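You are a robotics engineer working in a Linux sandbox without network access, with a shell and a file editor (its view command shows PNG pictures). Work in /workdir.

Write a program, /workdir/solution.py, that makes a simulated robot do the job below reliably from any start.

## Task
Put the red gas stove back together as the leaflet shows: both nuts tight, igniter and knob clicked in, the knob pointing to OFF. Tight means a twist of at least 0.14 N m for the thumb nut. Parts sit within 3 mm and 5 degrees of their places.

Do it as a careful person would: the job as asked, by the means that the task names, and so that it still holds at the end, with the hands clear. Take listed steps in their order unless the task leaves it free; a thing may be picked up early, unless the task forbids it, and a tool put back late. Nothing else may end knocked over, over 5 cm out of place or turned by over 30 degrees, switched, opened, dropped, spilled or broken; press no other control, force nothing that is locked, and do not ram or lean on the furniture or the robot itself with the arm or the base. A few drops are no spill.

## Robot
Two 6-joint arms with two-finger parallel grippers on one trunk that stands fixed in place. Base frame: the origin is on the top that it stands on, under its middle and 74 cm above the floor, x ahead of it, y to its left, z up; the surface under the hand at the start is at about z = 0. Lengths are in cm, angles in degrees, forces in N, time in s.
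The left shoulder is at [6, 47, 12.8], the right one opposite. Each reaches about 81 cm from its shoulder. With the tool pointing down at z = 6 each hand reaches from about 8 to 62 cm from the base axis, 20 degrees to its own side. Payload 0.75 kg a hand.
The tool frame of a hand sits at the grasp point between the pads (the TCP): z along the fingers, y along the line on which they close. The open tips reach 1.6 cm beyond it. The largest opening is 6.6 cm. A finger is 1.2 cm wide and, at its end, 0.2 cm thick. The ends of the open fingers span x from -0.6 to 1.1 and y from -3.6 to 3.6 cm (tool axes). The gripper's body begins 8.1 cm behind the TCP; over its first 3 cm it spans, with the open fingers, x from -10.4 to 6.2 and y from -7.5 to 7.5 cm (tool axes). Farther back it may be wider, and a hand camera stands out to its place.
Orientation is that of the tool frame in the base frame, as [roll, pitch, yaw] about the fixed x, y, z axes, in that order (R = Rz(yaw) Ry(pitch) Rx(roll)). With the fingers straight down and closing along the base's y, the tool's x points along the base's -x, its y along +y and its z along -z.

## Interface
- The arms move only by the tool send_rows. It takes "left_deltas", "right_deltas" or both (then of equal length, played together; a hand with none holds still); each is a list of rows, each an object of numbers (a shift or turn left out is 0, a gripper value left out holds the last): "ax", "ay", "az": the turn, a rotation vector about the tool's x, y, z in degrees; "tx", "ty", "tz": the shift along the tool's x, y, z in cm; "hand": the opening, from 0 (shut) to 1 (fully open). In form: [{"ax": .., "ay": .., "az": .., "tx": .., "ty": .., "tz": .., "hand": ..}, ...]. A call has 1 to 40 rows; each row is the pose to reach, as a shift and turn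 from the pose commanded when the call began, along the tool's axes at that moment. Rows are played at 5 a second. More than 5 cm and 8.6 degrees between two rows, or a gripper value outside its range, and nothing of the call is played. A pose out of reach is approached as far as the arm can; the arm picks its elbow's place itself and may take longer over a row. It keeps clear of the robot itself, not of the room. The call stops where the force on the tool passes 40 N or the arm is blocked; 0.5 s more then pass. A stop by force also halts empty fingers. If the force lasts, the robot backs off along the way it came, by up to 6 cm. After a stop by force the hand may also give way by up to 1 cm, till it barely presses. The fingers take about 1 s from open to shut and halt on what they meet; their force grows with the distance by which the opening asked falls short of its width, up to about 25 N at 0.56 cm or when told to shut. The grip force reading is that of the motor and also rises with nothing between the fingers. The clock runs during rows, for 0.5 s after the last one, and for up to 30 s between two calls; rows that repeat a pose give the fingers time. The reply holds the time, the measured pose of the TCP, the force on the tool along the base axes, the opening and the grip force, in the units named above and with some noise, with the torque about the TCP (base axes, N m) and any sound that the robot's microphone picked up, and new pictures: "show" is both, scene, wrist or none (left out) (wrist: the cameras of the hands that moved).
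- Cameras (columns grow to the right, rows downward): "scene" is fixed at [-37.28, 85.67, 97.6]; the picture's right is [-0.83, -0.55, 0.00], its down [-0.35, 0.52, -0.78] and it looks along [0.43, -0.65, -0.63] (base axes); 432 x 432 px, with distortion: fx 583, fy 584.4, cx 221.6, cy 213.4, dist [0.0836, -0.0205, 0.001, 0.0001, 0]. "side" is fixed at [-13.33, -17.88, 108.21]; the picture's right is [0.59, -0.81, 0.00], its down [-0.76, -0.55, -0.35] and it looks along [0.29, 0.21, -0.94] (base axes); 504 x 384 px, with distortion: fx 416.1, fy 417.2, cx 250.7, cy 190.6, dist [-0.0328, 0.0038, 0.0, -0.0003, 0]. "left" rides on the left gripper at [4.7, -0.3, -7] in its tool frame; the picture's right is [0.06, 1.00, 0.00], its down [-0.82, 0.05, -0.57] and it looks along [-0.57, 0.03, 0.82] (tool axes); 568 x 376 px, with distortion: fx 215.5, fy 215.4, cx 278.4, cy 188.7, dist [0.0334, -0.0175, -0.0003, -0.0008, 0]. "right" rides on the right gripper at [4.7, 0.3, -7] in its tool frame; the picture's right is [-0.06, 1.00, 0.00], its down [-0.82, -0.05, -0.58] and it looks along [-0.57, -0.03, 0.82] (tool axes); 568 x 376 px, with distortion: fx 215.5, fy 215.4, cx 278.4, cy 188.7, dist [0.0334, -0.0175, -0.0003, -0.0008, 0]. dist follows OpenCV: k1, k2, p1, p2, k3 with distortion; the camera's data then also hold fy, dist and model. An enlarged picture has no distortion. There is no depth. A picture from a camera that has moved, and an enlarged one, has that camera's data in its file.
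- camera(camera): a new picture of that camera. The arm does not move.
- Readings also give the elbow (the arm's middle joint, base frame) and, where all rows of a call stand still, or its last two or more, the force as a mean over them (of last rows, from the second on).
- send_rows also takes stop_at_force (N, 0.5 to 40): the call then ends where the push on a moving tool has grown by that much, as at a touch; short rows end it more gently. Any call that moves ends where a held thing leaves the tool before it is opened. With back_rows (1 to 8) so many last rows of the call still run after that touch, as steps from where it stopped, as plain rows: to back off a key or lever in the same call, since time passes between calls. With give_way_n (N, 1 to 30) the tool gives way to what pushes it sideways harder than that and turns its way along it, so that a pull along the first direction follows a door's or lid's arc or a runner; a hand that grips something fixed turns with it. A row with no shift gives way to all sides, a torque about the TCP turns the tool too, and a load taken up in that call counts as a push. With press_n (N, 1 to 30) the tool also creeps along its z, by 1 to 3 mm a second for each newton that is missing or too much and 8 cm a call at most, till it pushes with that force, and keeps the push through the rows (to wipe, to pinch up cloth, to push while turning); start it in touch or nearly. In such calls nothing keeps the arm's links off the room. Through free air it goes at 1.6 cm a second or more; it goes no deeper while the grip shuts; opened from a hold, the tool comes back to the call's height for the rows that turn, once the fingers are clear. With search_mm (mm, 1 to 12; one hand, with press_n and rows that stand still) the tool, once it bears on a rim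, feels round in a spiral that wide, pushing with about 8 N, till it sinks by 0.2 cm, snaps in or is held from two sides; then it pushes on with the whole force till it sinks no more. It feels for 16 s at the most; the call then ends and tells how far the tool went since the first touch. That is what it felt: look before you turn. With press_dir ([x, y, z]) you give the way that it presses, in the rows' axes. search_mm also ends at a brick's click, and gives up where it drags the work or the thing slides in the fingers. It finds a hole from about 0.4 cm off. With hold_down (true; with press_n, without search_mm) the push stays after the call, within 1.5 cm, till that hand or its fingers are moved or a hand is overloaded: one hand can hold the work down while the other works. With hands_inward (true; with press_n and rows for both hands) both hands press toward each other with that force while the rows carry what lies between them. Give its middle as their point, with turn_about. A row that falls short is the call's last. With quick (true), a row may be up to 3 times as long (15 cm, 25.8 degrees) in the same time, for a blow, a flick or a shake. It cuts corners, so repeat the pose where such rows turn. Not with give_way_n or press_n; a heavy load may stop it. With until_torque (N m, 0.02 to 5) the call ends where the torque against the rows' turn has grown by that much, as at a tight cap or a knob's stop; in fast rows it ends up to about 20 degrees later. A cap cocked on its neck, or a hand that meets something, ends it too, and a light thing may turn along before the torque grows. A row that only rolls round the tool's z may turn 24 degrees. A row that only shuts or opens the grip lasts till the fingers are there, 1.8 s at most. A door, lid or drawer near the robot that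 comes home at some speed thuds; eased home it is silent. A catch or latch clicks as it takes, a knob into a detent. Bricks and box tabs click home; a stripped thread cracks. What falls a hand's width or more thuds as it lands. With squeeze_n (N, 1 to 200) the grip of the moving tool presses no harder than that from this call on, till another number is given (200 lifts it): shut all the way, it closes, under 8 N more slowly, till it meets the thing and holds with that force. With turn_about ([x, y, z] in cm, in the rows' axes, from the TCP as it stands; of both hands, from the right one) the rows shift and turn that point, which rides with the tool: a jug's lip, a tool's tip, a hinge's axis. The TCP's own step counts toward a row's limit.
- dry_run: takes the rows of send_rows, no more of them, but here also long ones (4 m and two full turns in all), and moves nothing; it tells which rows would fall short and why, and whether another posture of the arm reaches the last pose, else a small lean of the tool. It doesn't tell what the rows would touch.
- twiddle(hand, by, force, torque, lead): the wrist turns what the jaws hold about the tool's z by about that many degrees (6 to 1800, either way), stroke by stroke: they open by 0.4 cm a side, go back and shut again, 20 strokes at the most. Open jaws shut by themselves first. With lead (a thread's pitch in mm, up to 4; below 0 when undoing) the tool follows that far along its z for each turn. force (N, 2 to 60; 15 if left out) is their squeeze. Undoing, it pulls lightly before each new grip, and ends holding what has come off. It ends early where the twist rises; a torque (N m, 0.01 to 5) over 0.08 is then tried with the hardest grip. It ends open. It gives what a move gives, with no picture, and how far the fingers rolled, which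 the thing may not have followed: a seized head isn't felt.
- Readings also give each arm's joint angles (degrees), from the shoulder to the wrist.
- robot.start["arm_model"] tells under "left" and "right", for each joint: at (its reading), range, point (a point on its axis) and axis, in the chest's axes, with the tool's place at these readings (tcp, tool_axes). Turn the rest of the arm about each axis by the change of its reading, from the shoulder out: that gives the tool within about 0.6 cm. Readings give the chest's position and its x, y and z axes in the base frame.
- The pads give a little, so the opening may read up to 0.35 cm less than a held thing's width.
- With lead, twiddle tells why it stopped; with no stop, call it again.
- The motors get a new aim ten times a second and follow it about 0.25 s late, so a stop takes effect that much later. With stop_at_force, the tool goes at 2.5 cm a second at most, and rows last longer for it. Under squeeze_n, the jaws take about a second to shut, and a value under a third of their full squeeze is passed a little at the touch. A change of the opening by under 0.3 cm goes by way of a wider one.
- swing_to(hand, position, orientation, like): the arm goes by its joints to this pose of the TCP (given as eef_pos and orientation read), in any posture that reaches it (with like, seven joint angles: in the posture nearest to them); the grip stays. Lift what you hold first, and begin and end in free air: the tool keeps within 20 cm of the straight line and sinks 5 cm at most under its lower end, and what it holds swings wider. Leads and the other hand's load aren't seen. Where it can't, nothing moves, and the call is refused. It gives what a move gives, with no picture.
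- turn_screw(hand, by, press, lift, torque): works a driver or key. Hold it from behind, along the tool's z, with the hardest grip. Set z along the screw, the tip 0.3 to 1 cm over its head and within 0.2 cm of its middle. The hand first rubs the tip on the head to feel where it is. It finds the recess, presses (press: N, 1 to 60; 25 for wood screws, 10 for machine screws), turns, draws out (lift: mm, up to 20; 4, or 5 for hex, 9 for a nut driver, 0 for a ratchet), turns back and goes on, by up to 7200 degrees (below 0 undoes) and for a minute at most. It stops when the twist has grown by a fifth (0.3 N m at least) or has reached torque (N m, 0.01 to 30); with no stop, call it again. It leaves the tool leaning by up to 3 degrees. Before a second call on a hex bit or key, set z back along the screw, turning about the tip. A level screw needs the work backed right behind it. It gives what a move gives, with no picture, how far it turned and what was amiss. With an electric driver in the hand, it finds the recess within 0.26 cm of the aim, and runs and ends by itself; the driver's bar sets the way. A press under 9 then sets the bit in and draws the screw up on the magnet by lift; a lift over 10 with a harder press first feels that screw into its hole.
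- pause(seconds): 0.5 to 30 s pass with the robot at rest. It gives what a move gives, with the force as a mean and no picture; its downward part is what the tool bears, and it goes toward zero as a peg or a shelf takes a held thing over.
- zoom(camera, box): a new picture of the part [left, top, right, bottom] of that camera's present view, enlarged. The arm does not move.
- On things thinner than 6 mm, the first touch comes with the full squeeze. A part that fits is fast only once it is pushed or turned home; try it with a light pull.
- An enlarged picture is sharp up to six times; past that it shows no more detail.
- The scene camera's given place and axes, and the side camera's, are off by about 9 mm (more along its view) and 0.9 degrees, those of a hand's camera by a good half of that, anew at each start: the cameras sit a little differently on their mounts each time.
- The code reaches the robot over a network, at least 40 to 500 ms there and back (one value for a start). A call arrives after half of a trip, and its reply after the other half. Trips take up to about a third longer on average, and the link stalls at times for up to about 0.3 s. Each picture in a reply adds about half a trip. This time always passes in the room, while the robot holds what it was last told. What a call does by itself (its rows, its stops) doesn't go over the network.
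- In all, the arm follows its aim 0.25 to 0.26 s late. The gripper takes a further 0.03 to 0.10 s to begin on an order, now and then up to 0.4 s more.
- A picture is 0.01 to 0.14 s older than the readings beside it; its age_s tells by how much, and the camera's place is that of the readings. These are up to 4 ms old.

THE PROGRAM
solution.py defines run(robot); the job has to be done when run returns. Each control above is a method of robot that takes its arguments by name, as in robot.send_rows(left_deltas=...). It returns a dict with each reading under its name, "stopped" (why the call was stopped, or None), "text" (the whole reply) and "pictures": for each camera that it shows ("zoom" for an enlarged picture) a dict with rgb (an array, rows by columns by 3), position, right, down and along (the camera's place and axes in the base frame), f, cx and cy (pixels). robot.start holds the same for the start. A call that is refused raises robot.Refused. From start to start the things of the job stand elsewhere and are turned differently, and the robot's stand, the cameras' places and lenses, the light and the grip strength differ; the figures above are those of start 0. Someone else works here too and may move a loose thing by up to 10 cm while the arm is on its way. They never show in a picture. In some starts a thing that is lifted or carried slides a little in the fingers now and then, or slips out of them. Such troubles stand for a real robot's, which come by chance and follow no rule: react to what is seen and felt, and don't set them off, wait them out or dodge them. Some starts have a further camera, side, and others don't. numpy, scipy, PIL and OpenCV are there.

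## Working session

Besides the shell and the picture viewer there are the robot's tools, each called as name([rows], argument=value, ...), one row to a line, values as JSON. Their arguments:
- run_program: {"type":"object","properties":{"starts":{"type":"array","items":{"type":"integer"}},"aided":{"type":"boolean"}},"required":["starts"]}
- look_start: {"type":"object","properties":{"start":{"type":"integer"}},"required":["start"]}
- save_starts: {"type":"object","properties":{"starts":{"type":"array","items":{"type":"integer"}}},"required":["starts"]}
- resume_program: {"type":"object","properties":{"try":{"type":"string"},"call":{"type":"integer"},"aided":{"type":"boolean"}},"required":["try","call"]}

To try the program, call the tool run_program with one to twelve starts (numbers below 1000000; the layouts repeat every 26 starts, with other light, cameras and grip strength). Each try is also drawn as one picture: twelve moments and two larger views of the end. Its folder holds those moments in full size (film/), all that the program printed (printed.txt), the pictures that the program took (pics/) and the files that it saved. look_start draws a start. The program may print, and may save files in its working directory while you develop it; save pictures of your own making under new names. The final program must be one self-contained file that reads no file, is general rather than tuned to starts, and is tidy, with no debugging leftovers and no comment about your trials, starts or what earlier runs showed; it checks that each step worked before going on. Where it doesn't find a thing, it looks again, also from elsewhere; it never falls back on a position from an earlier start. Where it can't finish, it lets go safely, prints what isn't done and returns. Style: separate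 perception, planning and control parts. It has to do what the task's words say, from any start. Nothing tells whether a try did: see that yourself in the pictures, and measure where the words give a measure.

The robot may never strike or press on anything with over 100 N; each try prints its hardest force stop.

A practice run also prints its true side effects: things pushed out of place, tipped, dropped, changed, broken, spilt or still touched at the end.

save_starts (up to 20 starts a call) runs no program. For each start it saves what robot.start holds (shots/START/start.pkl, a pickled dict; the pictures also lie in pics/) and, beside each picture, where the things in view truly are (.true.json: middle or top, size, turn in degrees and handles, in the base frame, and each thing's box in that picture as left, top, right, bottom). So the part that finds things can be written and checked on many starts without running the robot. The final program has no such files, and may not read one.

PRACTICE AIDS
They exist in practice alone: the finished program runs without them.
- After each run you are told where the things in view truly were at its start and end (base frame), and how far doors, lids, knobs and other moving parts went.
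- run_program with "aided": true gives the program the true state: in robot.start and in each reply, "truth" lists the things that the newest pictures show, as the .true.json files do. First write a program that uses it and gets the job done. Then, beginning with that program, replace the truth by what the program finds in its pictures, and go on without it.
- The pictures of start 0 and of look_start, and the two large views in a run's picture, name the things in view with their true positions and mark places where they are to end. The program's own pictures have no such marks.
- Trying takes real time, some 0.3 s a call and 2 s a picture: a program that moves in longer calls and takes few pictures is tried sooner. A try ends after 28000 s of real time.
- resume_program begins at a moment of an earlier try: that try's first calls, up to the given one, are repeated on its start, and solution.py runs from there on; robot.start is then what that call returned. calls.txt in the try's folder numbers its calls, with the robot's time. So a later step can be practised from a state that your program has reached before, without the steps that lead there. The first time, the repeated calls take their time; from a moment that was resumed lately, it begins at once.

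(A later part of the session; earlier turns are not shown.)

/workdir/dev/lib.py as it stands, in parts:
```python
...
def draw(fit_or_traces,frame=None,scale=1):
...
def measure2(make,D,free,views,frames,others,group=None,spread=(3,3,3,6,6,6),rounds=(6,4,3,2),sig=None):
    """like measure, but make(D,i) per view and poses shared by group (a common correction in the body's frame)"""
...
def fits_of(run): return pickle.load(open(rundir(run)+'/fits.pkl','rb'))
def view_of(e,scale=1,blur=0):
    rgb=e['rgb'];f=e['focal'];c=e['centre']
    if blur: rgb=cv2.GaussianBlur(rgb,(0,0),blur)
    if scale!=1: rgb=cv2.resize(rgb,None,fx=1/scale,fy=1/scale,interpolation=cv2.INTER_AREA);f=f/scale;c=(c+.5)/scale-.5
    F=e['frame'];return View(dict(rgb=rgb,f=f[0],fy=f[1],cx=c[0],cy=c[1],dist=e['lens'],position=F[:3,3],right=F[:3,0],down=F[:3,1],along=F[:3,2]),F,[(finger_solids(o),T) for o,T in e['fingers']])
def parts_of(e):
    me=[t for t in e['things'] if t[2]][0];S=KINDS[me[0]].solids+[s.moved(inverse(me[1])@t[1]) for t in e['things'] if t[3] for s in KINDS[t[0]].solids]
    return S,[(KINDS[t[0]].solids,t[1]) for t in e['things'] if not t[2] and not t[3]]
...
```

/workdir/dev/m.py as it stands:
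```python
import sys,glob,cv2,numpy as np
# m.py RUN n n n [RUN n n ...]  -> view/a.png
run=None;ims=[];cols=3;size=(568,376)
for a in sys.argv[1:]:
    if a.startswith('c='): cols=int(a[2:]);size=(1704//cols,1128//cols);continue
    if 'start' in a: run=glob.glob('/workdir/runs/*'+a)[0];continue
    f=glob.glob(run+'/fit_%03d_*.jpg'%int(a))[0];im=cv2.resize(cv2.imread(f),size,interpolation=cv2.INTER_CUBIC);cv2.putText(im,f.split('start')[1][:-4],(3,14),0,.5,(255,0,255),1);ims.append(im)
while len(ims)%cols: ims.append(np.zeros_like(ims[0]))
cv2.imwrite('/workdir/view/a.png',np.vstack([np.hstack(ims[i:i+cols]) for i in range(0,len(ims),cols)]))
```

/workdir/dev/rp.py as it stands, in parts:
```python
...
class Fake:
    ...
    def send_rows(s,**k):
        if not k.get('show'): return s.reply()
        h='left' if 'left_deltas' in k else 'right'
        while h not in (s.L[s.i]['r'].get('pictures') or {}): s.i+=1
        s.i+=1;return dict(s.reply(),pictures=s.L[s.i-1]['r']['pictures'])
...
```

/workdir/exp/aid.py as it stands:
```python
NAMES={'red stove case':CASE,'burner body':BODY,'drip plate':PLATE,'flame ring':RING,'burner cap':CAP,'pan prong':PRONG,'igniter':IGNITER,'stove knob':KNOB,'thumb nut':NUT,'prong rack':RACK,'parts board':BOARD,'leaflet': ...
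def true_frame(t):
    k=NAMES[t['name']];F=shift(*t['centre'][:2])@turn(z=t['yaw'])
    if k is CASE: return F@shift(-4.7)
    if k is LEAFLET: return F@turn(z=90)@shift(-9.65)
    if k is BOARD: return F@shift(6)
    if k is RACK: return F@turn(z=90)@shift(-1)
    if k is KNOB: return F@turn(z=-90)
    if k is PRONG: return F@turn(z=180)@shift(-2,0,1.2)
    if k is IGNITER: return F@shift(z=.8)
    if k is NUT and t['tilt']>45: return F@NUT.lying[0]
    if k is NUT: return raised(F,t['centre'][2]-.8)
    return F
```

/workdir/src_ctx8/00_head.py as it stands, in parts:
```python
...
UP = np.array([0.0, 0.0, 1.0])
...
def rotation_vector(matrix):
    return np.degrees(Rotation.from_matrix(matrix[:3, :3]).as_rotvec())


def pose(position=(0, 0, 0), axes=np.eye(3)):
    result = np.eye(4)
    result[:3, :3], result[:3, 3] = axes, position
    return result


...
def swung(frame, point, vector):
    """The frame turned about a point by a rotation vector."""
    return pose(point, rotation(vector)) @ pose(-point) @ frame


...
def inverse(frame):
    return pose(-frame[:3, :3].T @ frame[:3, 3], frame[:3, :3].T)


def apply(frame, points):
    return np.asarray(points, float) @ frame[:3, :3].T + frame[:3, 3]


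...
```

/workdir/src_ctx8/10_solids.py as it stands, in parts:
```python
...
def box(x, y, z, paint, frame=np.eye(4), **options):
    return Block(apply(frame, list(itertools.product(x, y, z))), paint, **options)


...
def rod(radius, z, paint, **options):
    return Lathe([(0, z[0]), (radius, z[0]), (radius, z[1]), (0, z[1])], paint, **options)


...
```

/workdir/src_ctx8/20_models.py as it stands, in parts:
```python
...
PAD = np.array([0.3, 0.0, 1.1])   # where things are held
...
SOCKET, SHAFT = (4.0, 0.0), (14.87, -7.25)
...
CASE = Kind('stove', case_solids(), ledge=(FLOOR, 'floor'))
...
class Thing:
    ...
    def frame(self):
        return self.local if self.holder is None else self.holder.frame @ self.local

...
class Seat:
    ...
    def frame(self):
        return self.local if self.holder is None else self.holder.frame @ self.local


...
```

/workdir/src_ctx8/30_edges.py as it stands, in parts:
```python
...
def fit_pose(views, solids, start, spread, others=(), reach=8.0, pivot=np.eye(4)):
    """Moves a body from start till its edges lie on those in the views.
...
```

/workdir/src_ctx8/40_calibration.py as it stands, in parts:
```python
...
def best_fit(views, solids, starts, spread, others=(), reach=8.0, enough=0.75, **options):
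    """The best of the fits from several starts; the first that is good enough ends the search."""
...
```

View /workdir/view/a.png

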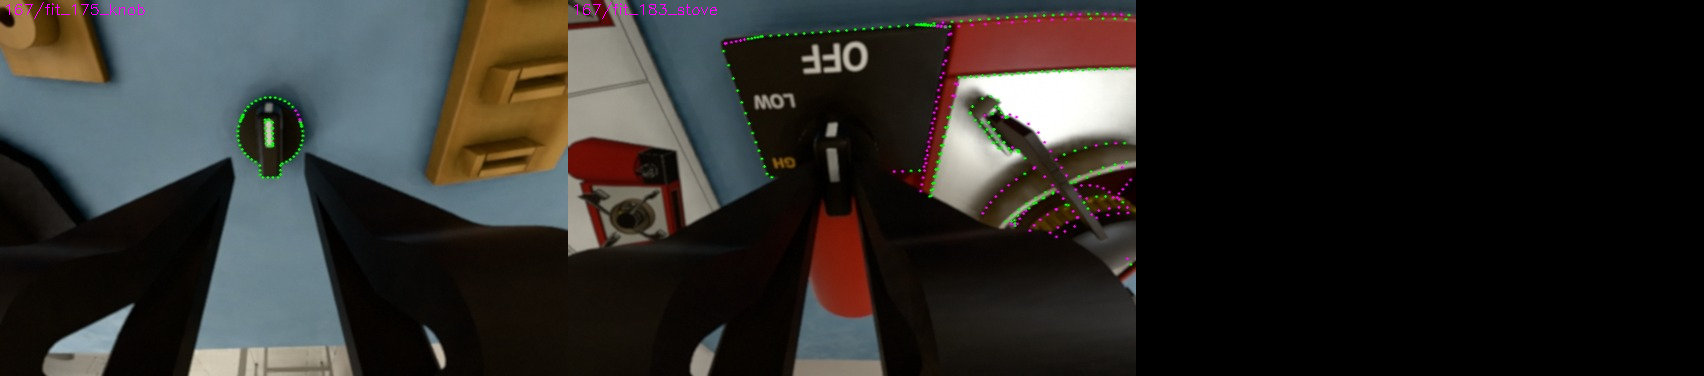

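```bash
cd /workdir && python3 dev/m.py 022_start167 177 178 179 180 c=2; python3 - <<'E'
import cv2,numpy as np
i=cv2.imread('/workdir/view/a.png');cv2.imwrite('/workdir/view/a.png',(255*(i/255.)**.6).astype(np.uint8))
E
```

```text
(no output)
```

View /workdir/view/a.png

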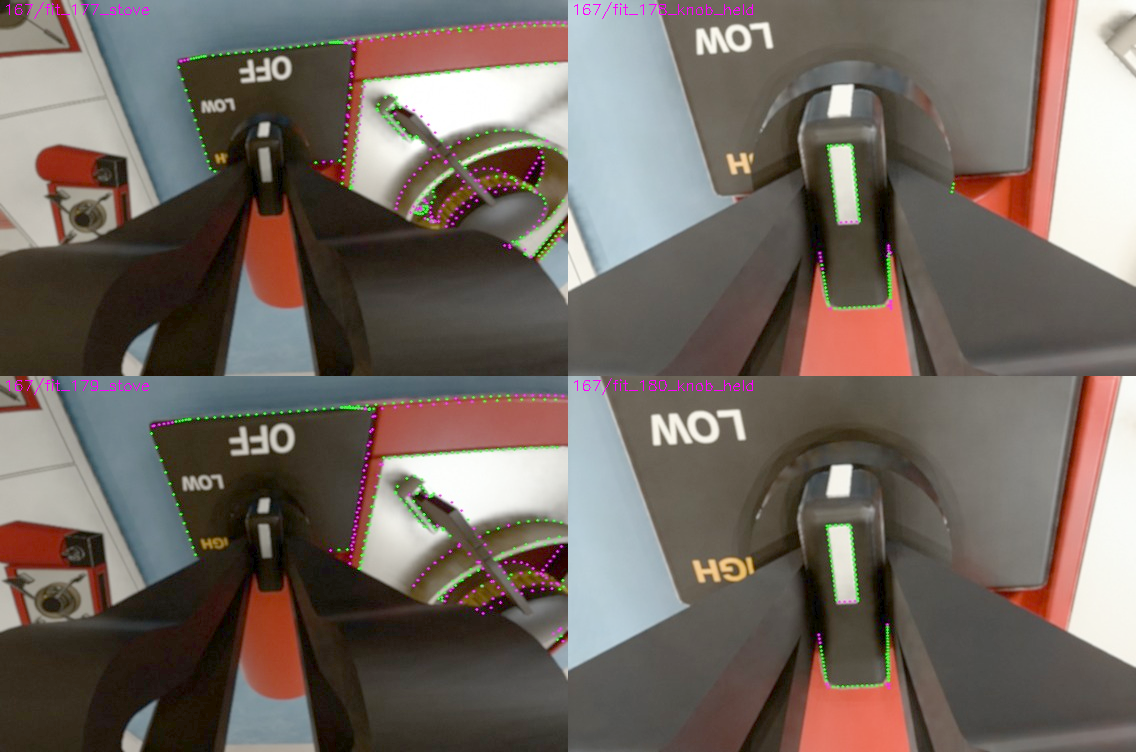

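```bash
cd /workdir; grep -l "search_mm" exp/*.py dev/*.py; cat exp/harness.py
```

```text
# ---- development harness ----
import pickle, time, base64, zlib
np.set_printoptions(precision=2, suppress=True, linewidth=200)
class Logged:
    def __init__(s, robot):
        s._r = robot; s.start = robot.start; s.Refused = robot.Refused; s.log = []; s.tag = ''; s.n = 0; s.state = {}
    def __getattr__(s, name):
        def call(**k):
            r = getattr(s._r, name)(**k); s.n += 1
            s.state.update({a: b for a, b in r.items() if a not in ('pictures', 'truth', 'text')})
            s.log.append(dict(name=name, tag=s.tag, args=k, r=r, state=dict(s.state)))
            return r
        return call
    def save(s): pickle.dump(s.log, open('log.pkl', 'wb'))
def down(p, az=0, tilt=0): return pose(p) @ turn(z=az) @ turn(y=180 - tilt)
def dump(name, fit, scale=1):
    for k, t in enumerate(fit.traces):
        im = t.view.rgb.copy(); uv = t.view.project(apply(fit.frame, t.points)); w = t.match(fit.frame, 1.5)[1]
        for p, q in zip(uv, w): cv2.circle(im, tuple(int(round(c * 16)) for c in p), 12, (0, 255, 0) if q > .15 else (255, 0, 255), -1, cv2.LINE_AA, 4)
        cv2.imwrite(f'fit_{name}_{k}.png', im[:, :, ::-1])
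```

```bash
cd /workdir && cat > solution.py <<'E'
def show(r):
    print(' | '.join(l for l in r['text'].splitlines() if not l.startswith(('left_','chest','right_elbow','right_joint')) and 'joints allow' not in l)[:900])
def run(robot):
    show(robot.start)
    r=robot.send_rows(right_deltas=[{}]*3,press_n=10,search_mm=5,show='wrist');show(r)
    r=robot.pause(seconds=0.5);show(r)
E
```

```text
(no output)
```

resume_program(try="022_start167", call=524, aided=true)

```text
start 167: the program ran to its end; ended at 1479 s after 2 calls; force stops 0; side effects: gs knob is still touched; picture: runs/023_start167/film.png
truly, at the start (base frame, cm): red stove case middle [27.2, -7.2, 4.3], turned 3.0 degrees; burner body middle [16.4, 14.4, 2.4], turned -137.0 degrees; drip plate middle [42.6, 27.4, 1.0], turned -2.0 degrees; flame ring middle [12.1, 31.1, 0.9], turned 80.0 degrees; burner cap middle [33.6, -25.5, 0.8], turned -67.0 degrees; pan prong middle [43.6, -30.8, 3.4], turned -172.0 degrees; pan prong middle [44.1, -34.7, 3.4], turned -172.0 degrees; pan prong middle [44.6, -38.7, 3.4], turned -172.0 degrees; pan prong middle [45.2, -42.7, 3.4], turned -172.0 degrees; igniter middle [20.9, -35.7, 3.6], turned -98.0 degrees; stove knob middle [30.8, -41.3, 1.4], turned 178.0 degrees; thumb nut middle [26.5, -28.1, 1.0], turned -93.0 degrees; thumb nut middle [36.1, -50.8, 0.8], turned 110.0 degrees; prong rack middle [43.4, -36.9, 1.2], turned -82.0 degrees; parts board middle [21.8, -29.8, 1.0], turned -98.0 degrees; leaflet middle [60.4, -10.7, 13.3], turned -94.0 degrees
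truly, at the end (base frame, cm): red stove case middle [27.5, -7.1, 4.3], turned 3.0 degrees; burner body middle [22.8, -7.4, 5.0], turned -177.0 degrees; drip plate middle [22.7, -7.3, 7.0], turned -88.0 degrees; flame ring middle [22.8, -7.3, 7.6], turned 99.0 degrees; burner cap middle [22.8, -7.2, 8.6], turned -37.0 degrees; pan prong middle [17.3, -13.1, 8.5], turned -133.0 degrees; pan prong middle [28.6, -12.8, 8.5], turned -41.0 degrees; pan prong middle [16.8, -1.9, 8.5], turned 137.0 degrees; pan prong middle [28.2, -1.4, 8.5], turned 47.0 degrees; igniter middle [26.8, -7.1, 5.7], turned -72.0 degrees; stove knob middle [37.9, -13.8, 8.0], turned 2.0 degrees; thumb nut middle [23.4, 0.9, 3.5], turned -178.0 degrees; thumb nut middle [23.1, -13.1, 3.7], turned 80.0 degrees; leaflet middle [60.4, -10.7, 13.3], turned -94.0 degrees; parts board middle [21.8, -29.8, 1.0], turned -98.0 degrees; prong rack middle [43.4, -36.8, 1.2], turned -82.0 degrees
time_s: 1466.8 | right_eef_pos: [37.46, -12.88, 10.98] | right_orientation: [178.2, 6.0, -91.4] | right_ft_force: [4.6, 4.7, 10.4] | right_wrist_torque: [-0.38, 0.16, 0.05] | right_width: 1.06 | right_grasp_force: 33.2
time_s: 1477.5 | right_eef_pos: [37.59, -13.25, 9.93] | right_orientation: [179.2, 8.1, -91.1] | right_ft_force: [-2.9, -1.3, -2.0] | right_mean force: [1.04, 1.51, 10.63] | right_wrist_torque: [-0.05, -0.19, 0.03] | right_width: 1.06 | right_grasp_force: 32.5 | the right tool went since the first touch: [0.08, -0.33, -1.08] | heard: snap | stopped in row 3 (right hand): it sank and bears again, or is held from two sides; the commanded pose is now the measured one
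time_s: 1478.7 | right_eef_pos: [37.59, -13.25, 9.93] | right_orientation: [179.2, 8.1, -91.1] | right_ft_force: [-1.5, -2.0, -3.3] | right_mean force: [-2.22, -1.67, -3.29] | right_wrist_torque: [0.07, -0.19, -0.03] | right_width: 1.06 | right_grasp_force: 32.8
```

```bash
cd /workdir && cat > dev/t8.py <<'E'
from lib import *
V=[];Fr=[];O=[];H=[]
for s in (167,181,168,178,185,188,191):
    F=fits_of(f'022_start{s}')
    k=[e for e in F if e['name']=='knob' and e['focal'][0]>450][:2]
    for e in k: V.append(view_of(e));Fr.append(e['fit']);O.append(parts_of(e)[1])
    H+=[e for e in F if e['name']=='knob_held'][:2]
def make(D,i=0): return [rod(D['R'],(0,D['h']),'black'),box((-D['l'],D['l']),(-D['w'],D['w']),(0.9,D['top']),'black',bevel=D['b']),box((D['m0'],D['m1']),(-D['mw'],D['mw']),(D['top'],D['top']+.01),'white')]
D=dict(R=1.8,h=1.18,l=1.71,w=.55,top=2.8,b=.2,m0=.2,m1=1.47,mw=.16)
D,fits=measure2(make,D,['h','l','w','top','b','m0','m1','mw'],V,Fr,O,spread=(.3,.3,.15,.7,.7,3),sig=dict(b=.05))
ims=[cv2.resize(draw(f)[0],(568,376)) for f in fits[:6]]
ims=[(255*(i/255.)**.6).astype(np.uint8) for i in ims]
cv2.imwrite('../view/a.png',np.vstack([np.hstack(ims[:3]),np.hstack(ims[3:6])])[:,:,::-1])
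E
cd dev; OMP_NUM_THREADS=1 python3 t8.py
```

```text
h=1.233(0.011) l=1.729(0.006) w=0.582(0.002) top=2.847(0.017) b=0.313(0.017) m0=0.199(0.005) m1=1.477(0.006) mw=0.156(0.001) | rms 0.25 [0.75 0.76 0.8  0.83 0.74 0.8  0.78 0.8  0.83 0.83 0.86]
```

View /workdir/view/a.png

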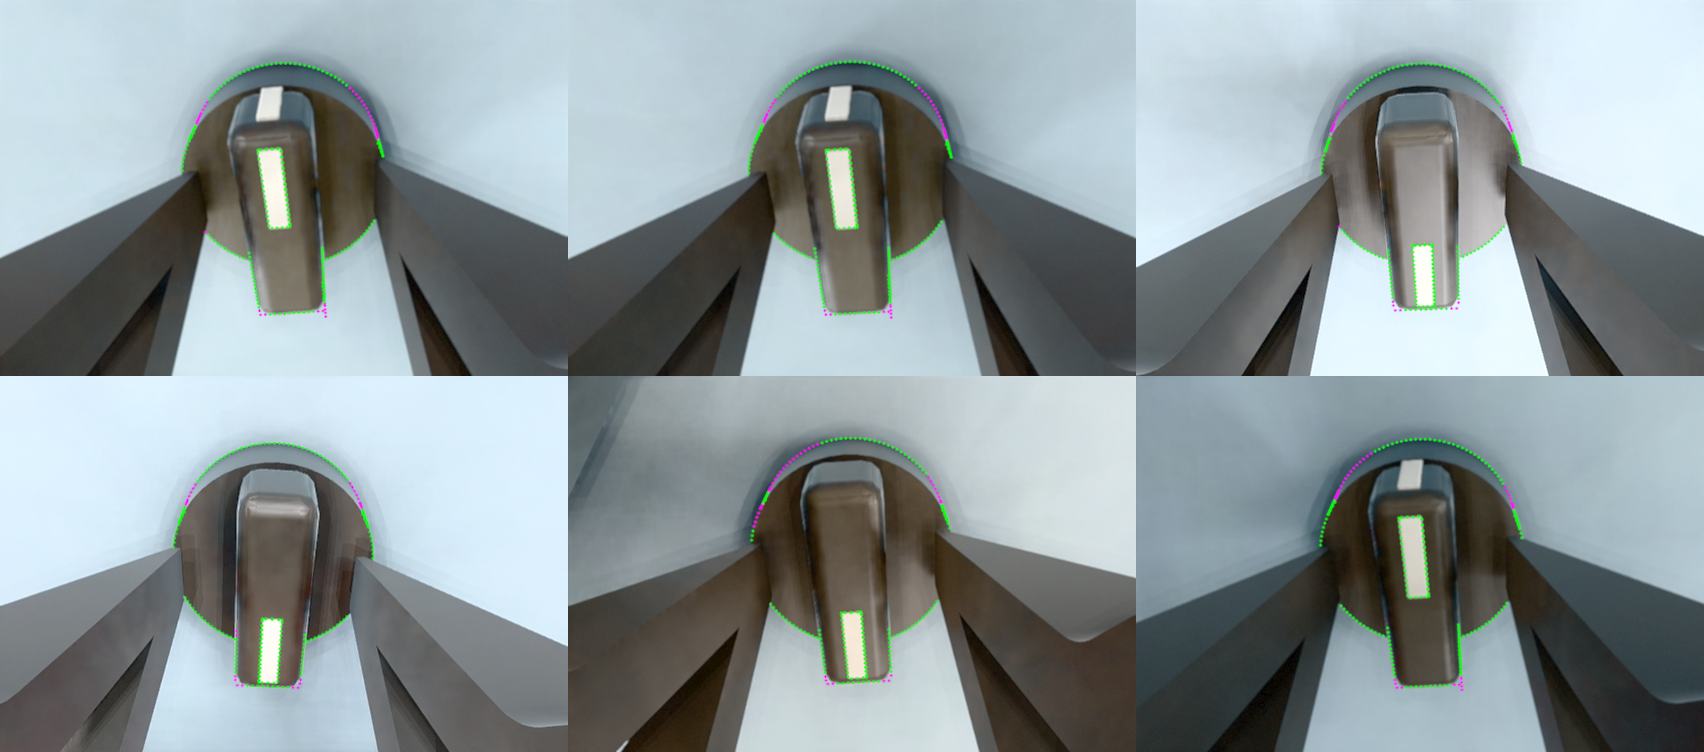

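```bash
cd /workdir && cat > dev/t9.py <<'E'
from lib import *
H=[]
for s in (167,181,168,178,185,188,191):
    F=fits_of(f'022_start{s}')
    H+=[(s,b) for a,b in zip([e for e in F if e['name'].startswith('knob')],[e for e in F if e['name'].startswith('knob')][1:]) if a['name']=='knob' and b['name']=='knob_held'][:3]
new=[rod(1.8,(0,1.22),'black'),box((-1.73,1.73),(-.58,.58),(0.9,2.84),'black',bevel=.3),box((.2,1.48),(-.157,.157),(2.84,2.85),'white')]
new2=new+[box((1.73,1.74),(-.157,.157),(1.22,2.5),'white')]
ims=[]
for s,e in H:
    v=view_of(e);S,O=parts_of(e);tool=e['fingers'][0][1];txt=''
    for M in (S,new,new2):
        f=fit_pose([v],M,e['start'],(0.1,0.06,0.1,1.0,2.0,2.0),O,10,inverse(e['start'])@tool@pose(PAD))
        d=tool[:3,:3].T@(f.frame[:3,3]-e['start'][:3,3]);r=tool[:3,:3].T@rotation_vector(f.frame[:3,:3]@e['start'][:3,:3].T)
        txt+=' | %.2f foot %5.2f %5.2f %5.2f rot %4.1f %4.1f'%(f.support,*d,*r[:2])
    print(s,e['n'],txt);ims.append(cv2.resize(draw(f)[0],(568,376)))
ims=[(255*(i/255.)**.6).astype(np.uint8) for i in ims[::2]]
cv2.imwrite('../view/a.png',np.vstack([np.hstack(ims[:3]),np.hstack(ims[3:6])])[:,:,::-1])
E
cd dev; OMP_NUM_THREADS=1 python3 t9.py
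```

```text
167 178  | 0.85 foot  0.10  0.04 -0.01 rot -0.4  1.9 | 0.90 foot  0.06  0.03  0.02 rot -0.3  1.4 | 0.92 foot  0.09  0.01 -0.01 rot  0.0  1.6
167 201  | 0.84 foot  0.11  0.03 -0.03 rot -0.2  2.1 | 0.90 foot  0.07  0.02  0.01 rot -0.2  1.6 | 0.93 foot  0.09  0.02 -0.01 rot  0.0  1.7
167 224  | 0.83 foot  0.10  0.02 -0.02 rot  0.1  1.8 | 0.91 foot  0.07  0.02  0.01 rot -0.0  1.4 | 0.92 foot  0.09  0.01 -0.01 rot  0.1  1.6
181 241  | 0.82 foot -0.00 -0.01  0.03 rot  0.7  0.5 | 0.90 foot -0.01 -0.01  0.05 rot  0.7  0.0 | 0.90 foot -0.01 -0.01  0.05 rot  0.7  0.0
181 249  | 0.70 foot -0.05  0.02  0.04 rot  0.3  0.5 | 0.89 foot -0.00  0.02 -0.04 rot  0.2  0.0 | 0.88 foot -0.02  0.01 -0.03 rot  0.3 -0.1
168 226  | 0.85 foot  0.02  0.09  0.04 rot -1.6  1.3 | 0.90 foot  0.04  0.03  0.01 rot -0.3  0.8 | 0.88 foot  0.04  0.03  0.01 rot -0.3  0.8
178 242  | 0.86 foot  0.12  0.06 -0.03 rot -0.9  1.7 | 0.88 foot  0.07  0.01  0.02 rot  0.2  1.1 | 0.91 foot  0.10  0.00 -0.01 rot  0.3  1.3
185 173  | 0.72 foot  0.00  0.01  0.01 rot  0.1  0.5 | 0.74 foot  0.00  0.01  0.03 rot -0.4  0.6 | 0.75 foot -0.01  0.01  0.02 rot -0.3 -0.3
185 179  | 0.81 foot  0.04 -0.05 -0.03 rot  1.6  2.4 | 0.83 foot -0.01 -0.00  0.02 rot  0.4  1.5 | 0.85 foot -0.00 -0.00  0.02 rot  0.5  1.6
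188 230  | 0.81 foot -0.00  0.01  0.04 rot  0.3  0.8 | 0.86 foot -0.01  0.01  0.06 rot  0.3  0.3 | 0.85 foot -0.01  0.01  0.05 rot  0.3  0.3
188 236  | 0.74 foot  0.01  0.02  0.03 rot -0.2  1.4 | 0.90 foot -0.02  0.01  0.02 rot  0.1  0.1 | 0.90 foot -0.01  0.01  0.02 rot  0.1  0.2
191 220  | 0.92 foot -0.03 -0.00  0.04 rot -0.1 -0.4 | 0.89 foot -0.05 -0.00  0.07 rot -0.1 -0.6 | 0.89 foot -0.05 -0.00  0.07 rot -0.1 -0.6
```

View /workdir/view/a.png

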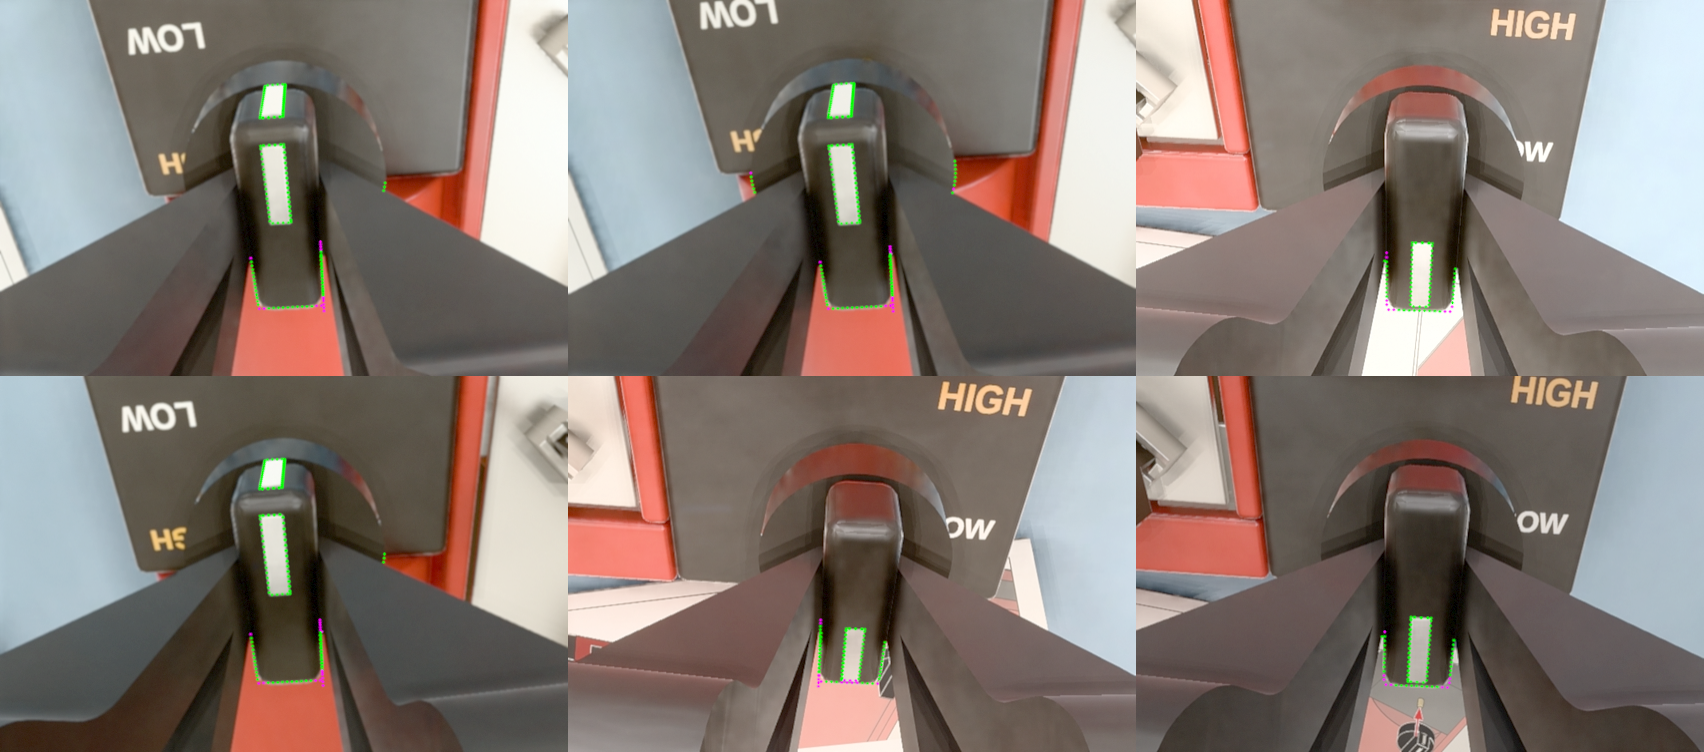

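```bash
cd /workdir && sed -n '/^def around/,/^def spot_stove/p' src/40_calibration.py src/30_edges.py; cat src/40_calibration.py | sed -n '/^def spot_stove/,$p'; cat > dev/t10.py <<'E'
from lib import *
F=fits_of('022_start167');ims=[]
for n in (177,179,183,191):
    e=[e for e in F if e['n']==n][0]
    v=view_of(e);S,O=parts_of(e);st=e['start'];pv=pose(apply(st,CASE.middle*UP))
    for tl,starts in ((.5,[st]),(2,[st]),(2,[swung(st,v.frame[:3,3],w) for w in ((2,0,0),(-2,0,0),(0,2,0),(0,-2,0))])):
        f=best_fit([v],S,starts,(.4,.4,.2+tl/5,tl,tl,1),O,12,pivot=inverse(st)@pv)
        sh=np.r_[SHAFT,7.7]
        print(n,tl,len(starts),'%.2f'%f.support,'shaft moved',(apply(f.frame,sh)-apply(e['fit'],sh)).round(2),'rot',rotation_vector(f.frame[:3,:3]@st[:3,:3].T).round(1))
    ims.append(draw(f,scale=1.5)[0])
ims=[(255*(i/255.)**.6).astype(np.uint8) for i in ims]
cv2.imwrite('../view/a.png',np.hstack(ims[:2])[:,:,::-1])
E
cd dev; OMP_NUM_THREADS=1 python3 t10.py
```

```text
def around(frame, step):
    """The frame itself, then eight frames beside it."""
    moves = sorted(itertools.product((0, -step, step), repeat=2), key=np.linalg.norm)
    return [shift(*move) @ frame for move in moves]


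def find_fingers(pictures, mount, opening):
    """The camera's pose in the tool's frame, from the fingers' outline in pictures taken at several places."""
    tool = shift(z=50) @ turn(x=180)
    brightest = np.max([picture['rgb'] for picture in pictures], axis=0)
    view = View(dict(pictures[0], rgb=brightest), tool @ mount)
    fit = best_fit([view], finger_solids(opening), around(tool, 0.6), (0.5, 0.5, 0.5, 0.5, 0.5, 0.5),
                   reach=12, enough=1.0)
    return inverse(fit.frame) @ view.frame, fit


def spot_stove(view, guess):
def spot_stove(view, guess):
    """Fits the empty stove in a view whose camera may be some degrees off."""
    spread = (2, 2, 2, 4, 4, 4)
    fit = best_fit([view], CASE.solids, around(guess, 1.2), spread, reach=16, enough=0.6)
    if fit.support < 0.55:
        chart = Chart([view], [], guess[:2, 3], (32, 32), 1.0)
        for place in chart.candidates(CASE.solids, np.eye(4), list(range(0, 360, 10)), 360, 3):
            rival = best_fit([view], CASE.solids, around(place, 1.2), spread, reach=16, enough=0.6)
            fit = max(fit, rival, key=lambda entry: entry.support)
    return fit


def whitener(information, floor):
    """Turns a pose's error into independent errors of unit size."""
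    covariance = np.linalg.inv(information) + np.diag(np.repeat(floor, 3) ** 2.0)
    return np.linalg.cholesky(np.linalg.inv(covariance)).T


def calibrate(chain, mount, finger_fit, sightings, stove):
    """Joint offsets, camera mount and stove pose that best explain (joints, stove in camera, fit) sightings."""
    doubt = np.r_[0.5, 0.5, 0.5, 1.5, 1.5, 1.5, np.full(6, np.inf), np.inf, np.inf, 0.1, 0.05, 0.05, np.inf]
    finger_weight = whitener(finger_fit.information, (0.03, 0.05))
    weights = [whitener(fit.information, (0.05, 0.12)) for _, _, fit in sightings]

    def errors(state):
        camera = inverse(from_vector(state[6:12])) @ mount
        placed = stove @ from_vector(state[12:])
        seen = [weight @ to_vector(inverse(chain.forward(joints + state[:6]) @ camera @ sight) @ placed)
                for (joints, sight, _), weight in zip(sightings, weights)]
        return np.concatenate([state / doubt, finger_weight @ state[6:12], *seen])

    state = least_squares(errors, np.zeros(18), loss='soft_l1', f_scale=2.0).x
    return state[:6], inverse(from_vector(state[6:12])) @ mount, stove @ from_vector(state[12:])
177 0.5 1 0.63 shaft moved [ 0. -0.  0.] rot [ 0.6 -0.1  0.3]
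177 2 1 0.63 shaft moved [-0.   -0.02  0.01] rot [ 0.8 -0.2  0.2]
177 2 4 0.63 shaft moved [-0.   -0.02  0.01] rot [ 0.8 -0.2  0.2]
179 0.5 1 0.61 shaft moved [ 0. -0. -0.] rot [ 0.8 -0.2  0.1]
179 2 1 0.62 shaft moved [-0.01 -0.02  0.01] rot [ 1.  -0.3 -0. ]
179 2 4 0.62 shaft moved [-0.   -0.03  0.01] rot [ 1.1 -0.3 -0. ]
183 0.5 1 0.59 shaft moved [-0. -0. -0.] rot [ 1.  -0.3 -0. ]
183 2 1 0.59 shaft moved [ 0.   -0.02 -0.  ] rot [ 1.2 -0.3 -0.1]
183 2 4 0.60 shaft moved [-0.01 -0.02  0.01] rot [ 1.2 -0.4 -0.1]
191 0.5 1 0.55 shaft moved [-0.01 -0.01  0.  ] rot [ 1.3 -0.8 -0.1]
191 2 1 0.56 shaft moved [-0.02 -0.05  0.02] rot [ 1.8 -1.1 -0.3]
191 2 4 0.57 shaft moved [-0.03 -0.05  0.03] rot [ 1.7 -1.1 -0.3]
```

View /workdir/view/a.png

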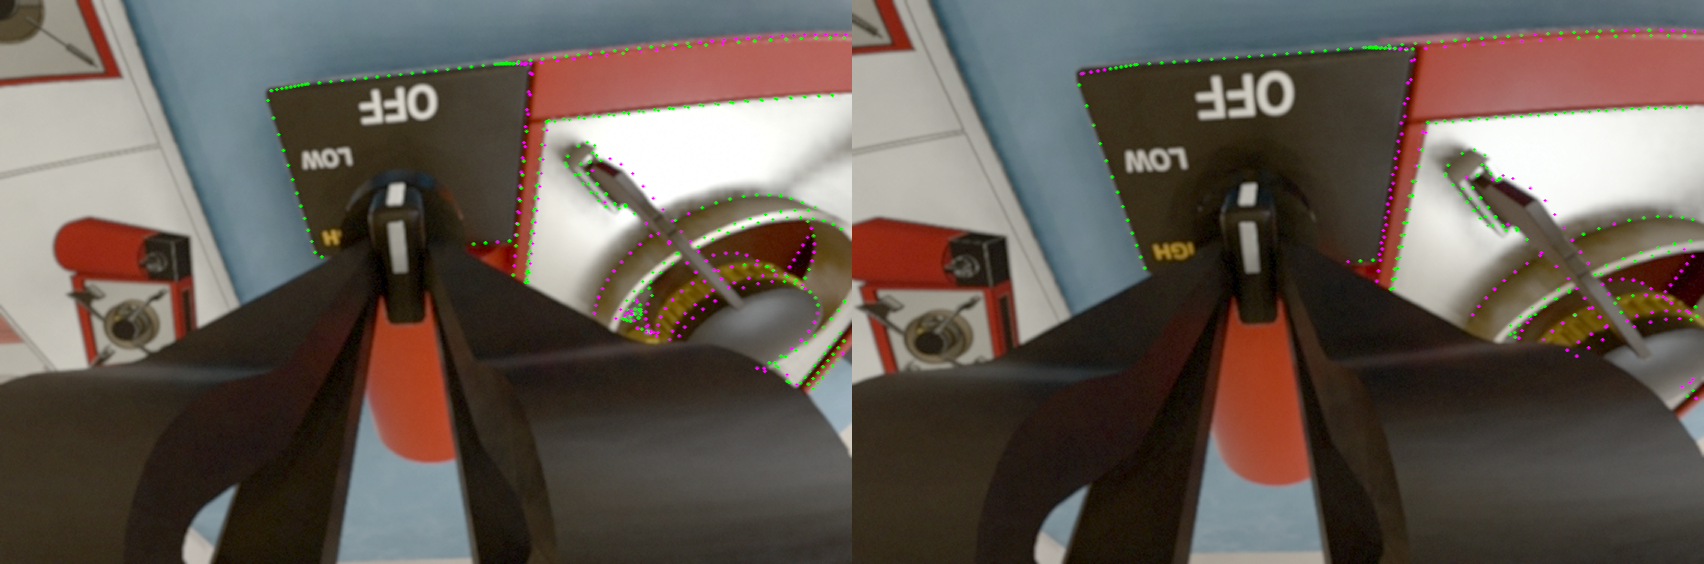

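```bash
cd /workdir && cat dev/w.sh; n=$(grep -n "TROUBLE" runs/022_start178/dev.txt | head -1 | cut -d: -f1); sed -n "$((n-76)),$((n+32))p" runs/022_start178/dev.txt | grep -v "fit.*prong\|fit.*stove.*xx\|settle" | cut -c1-135
```

```text
#!/bin/bash
# w.sh RUN FROM TO [exclude-regex] : lines of dev.txt between two calls
awk -v a=$2 -v b=$3 '$1+0>=a && $1+0<=b' /workdir/runs/*$1/dev.txt | grep -v "${4:-NOTHING}" | cut -c1-${W:-170}
 463  1386 reach_for prong right lean 0 cost 0.4 to plate
 464  1397   fit 181 rack  0.63/388 [-0.29 -0.10 0.01|0.0 -0.0 0.1] z -0.03
 471  1408   reach_for True
 473  1413   lift prong width 0.19
 473  1413 put prong right to plate
 474  1419   fit 184 stove  0.76/405 [-0.10 -0.04 0.02|-0.2 0.4 -0.1] z 0.16
 474  1419   fit 185 plate  0.84/146 [0.08 -0.03 0.01|0.0 -0.0 0.5] z 6.06
 475  1419   held prong True [-0.02 -0.03 -0.05|0.1 -1.4 1.6]
 476  1423   fit 187 stove  0.80/420 [-0.00 0.00 -0.05|0.3 0.7 -0.1] z 0.11
 476  1423   fit 188 plate  0.83/193 [0.02 0.00 -0.00|0.0 -0.0 -0.0] z 6.06
 477  1423   held prong True [0.02 -0.02 0.06|1.7 2.6 -0.5]
 479  1429   land [-0.10 -0.15 0.06]
 481  1432   sink [0.17 0.26 0.94][0.4, -0.3, 5.0]
 482  1434   press 5 z 7.18 
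 484  1437   fit 190 stove  0.89/403 [0.02 -0.04 0.09|-0.6 0.4 -0.1] z 0.20
 484  1437   fit 191 plate  0.93/196 [-0.00 0.00 0.00|0.0 -0.0 -0.1] z 6.06
 485  1437   held prong True [-0.02 -0.06 0.03|2.7 0.9 -0.5]
 488  1444   land [-0.01 -0.03 -0.15]
 490  1448   sink [0.29 0.35 0.74][4.6, 5.3, 10.3]
 491  1450   press 5 z 7.38 
 493  1452   fit 193 stove  0.85/359 [0.07 0.00 0.01|-0.5 0.2 0.1] z 0.21
 493  1452   fit 194 plate  0.85/158 [0.01 -0.01 0.00|0.0 -0.0 -0.0] z 6.07
 494  1452   held prong True [-0.05 0.00 0.02|-0.2 0.8 0.1]
 499  1462   land [-0.00 -0.12 -0.16]
 501  1466   sink [0.19 0.22 0.74][-1.9, -3.0, 5.4]
 502  1468   press 5 z 7.35 
 504  1471   fit 196 stove  0.88/408 [-0.10 0.03 0.03|-0.3 0.8 -0.0] z 0.24
 504  1471   fit 197 plate  0.89/209 [0.02 0.02 0.00|-0.0 -0.0 -0.1] z 6.07
 505  1471   held prong True [0.08 -0.00 0.04|-0.4 0.1 -0.2]
 508  1478   land [-0.03 0.02 -0.03]
 511  1483   sink [0.25 0.59 0.59][4.2, 4.4, 8.8]
 512  1485   press 5 z 7.28 
 514  1488   fit 199 stove  0.85/421 [0.01 -0.03 -0.05|-0.4 0.7 -0.1] z 0.19
 514  1488   fit 200 plate  0.91/211 [0.01 0.01 -0.00|-0.0 -0.0 -0.1] z 6.06
 515  1488   held prong True [-0.04 0.01 0.02|-0.7 0.7 0.1]
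 518  1495   land [-0.05 0.03 -0.00]
 521  1500   sink [0.41 0.63 0.60][4.0, 4.6, 8.0]
 522  1502   press 5 z 7.25 
 524  1506   fit 202 stove  0.83/372 [0.03 -0.02 -0.02|-0.6 0.4 0.1] z 0.18
 524  1506   fit 203 plate  0.88/169 [0.01 0.00 -0.00|0.0 -0.0 -0.0] z 6.06
 525  1506   held prong True [0.03 -0.01 0.00|0.3 3.8 0.5]
 530  1516   land [-0.11 -0.09 -0.22]
 532  1519   sink [0.08 0.34 0.64][4.3, 4.8, 10.9]
 533  1521   press 5 z 7.22 
 535  1524   fit 205 stove  0.87/404 [0.02 0.05 0.02|-0.5 0.3 0.1] z 0.20
 535  1524   fit 206 plate  0.93/199 [0.01 0.00 -0.00|-0.0 0.0 -0.0] z 6.06
 536  1524   held prong True [-0.07 0.01 -0.01|-0.8 0.6 -0.1]
 538  1530   land [-0.06 0.06 -0.07]
 540  1533   sink [0.14 0.50 0.61][3.7, 4.6, 9.2]
 541  1535   press 5 z 7.21 
 543  1538   fit 208 stove  0.84/385 [0.01 -0.04 0.00|-0.5 0.1 -0.0] z 0.20
 543  1538   fit 209 plate  0.91/178 [0.00 0.01 -0.00|0.0 -0.0 -0.1] z 6.06
 544  1538   held prong True [-0.01 0.01 0.00|-0.6 0.8 0.1]
 545  1542   land [-0.11 -0.02 -0.24]
 547  1546   sink [0.14 0.49 0.62][-0.5, -2.1, 4.0]
 548  1548   press 5 z 7.21 
 549  1549 TROUBLE Trouble the pan prong does not go into its place 
 549  1549 empty_hand prong TRUE [ 5.4 -5.7  9.6] foot 7.4 yaw -44 tilt 3 (mine [ 5.4 -5.7  9.3] y135 t2)
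 550  1552 put prong right to rack
 551  1557   fit 211 rack  0.80/261 [-0.19 -0.10 0.05|0.0 -0.1 1.3] z 0.02
 552  1557   held prong True [-0.06 0.05 0.05|-2.3 -1.1 -0.2]
 553  1560   fit 213 rack  0.76/260 [-0.00 0.01 -0.01|0.0 -0.0 -0.0] z 0.01
 554  1560   held prong True [-0.01 0.00 -0.03|0.4 -2.3 -0.2]
 558  1567   land [0.03 0.10 0.13]
 560  1571   sink [0.63 0.35 0.85][-1.9, 0.2, 6.1]
 561  1573   press 5 z 2.05 
 563  1576   fit 215 rack  0.78/259 [0.20 0.11 0.02|0.1 -0.0 -0.7] z 0.03
 564  1576   held prong True [0.01 0.00 0.04|-0.6 2.0 0.2]
 567  1582   land [-0.10 0.04 -0.06]
 568  1584   sink [-0.22 0.06 0.02][-0.6, -1.5, -1.6]
 568  1584   put [] lean 6
 570  1588   fit 217 rack  0.82/256 [-0.23 0.06 -0.05|0.1 -0.1 1.4] z -0.02
 572  1593   fit 218 rack  0.64/180 [0.08 0.12 0.04|0.0 -0.0 -0.4] z 0.02
 573  1593   release prong False [-0.11 0.02 0.11|0.4 5.4 -1.1] TRUE [31.8  4.1  3.2] foot 0.7 yaw -87 tilt 6 (mine [31.6  4.3  2.8] y9
 573  1593   empty_hand False
 574  1593 look_round prong
 576  1603   fit 223 rack  0.59/95 [0.03 -0.15 -0.03|0.0 0.0 0.3] z -0.01
 576  1603 reach_for prong right lean 2 cost 0.5 to plate
 577  1608   fit 226 rack  0.64/369 [-0.07 0.02 -0.02|0.1 0.1 -0.3] z -0.03
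```

```bash
cd /workdir && python3 dev/m.py 022_start178 183 186 189 192 201 210 c=3
```

```text
(no output)
```

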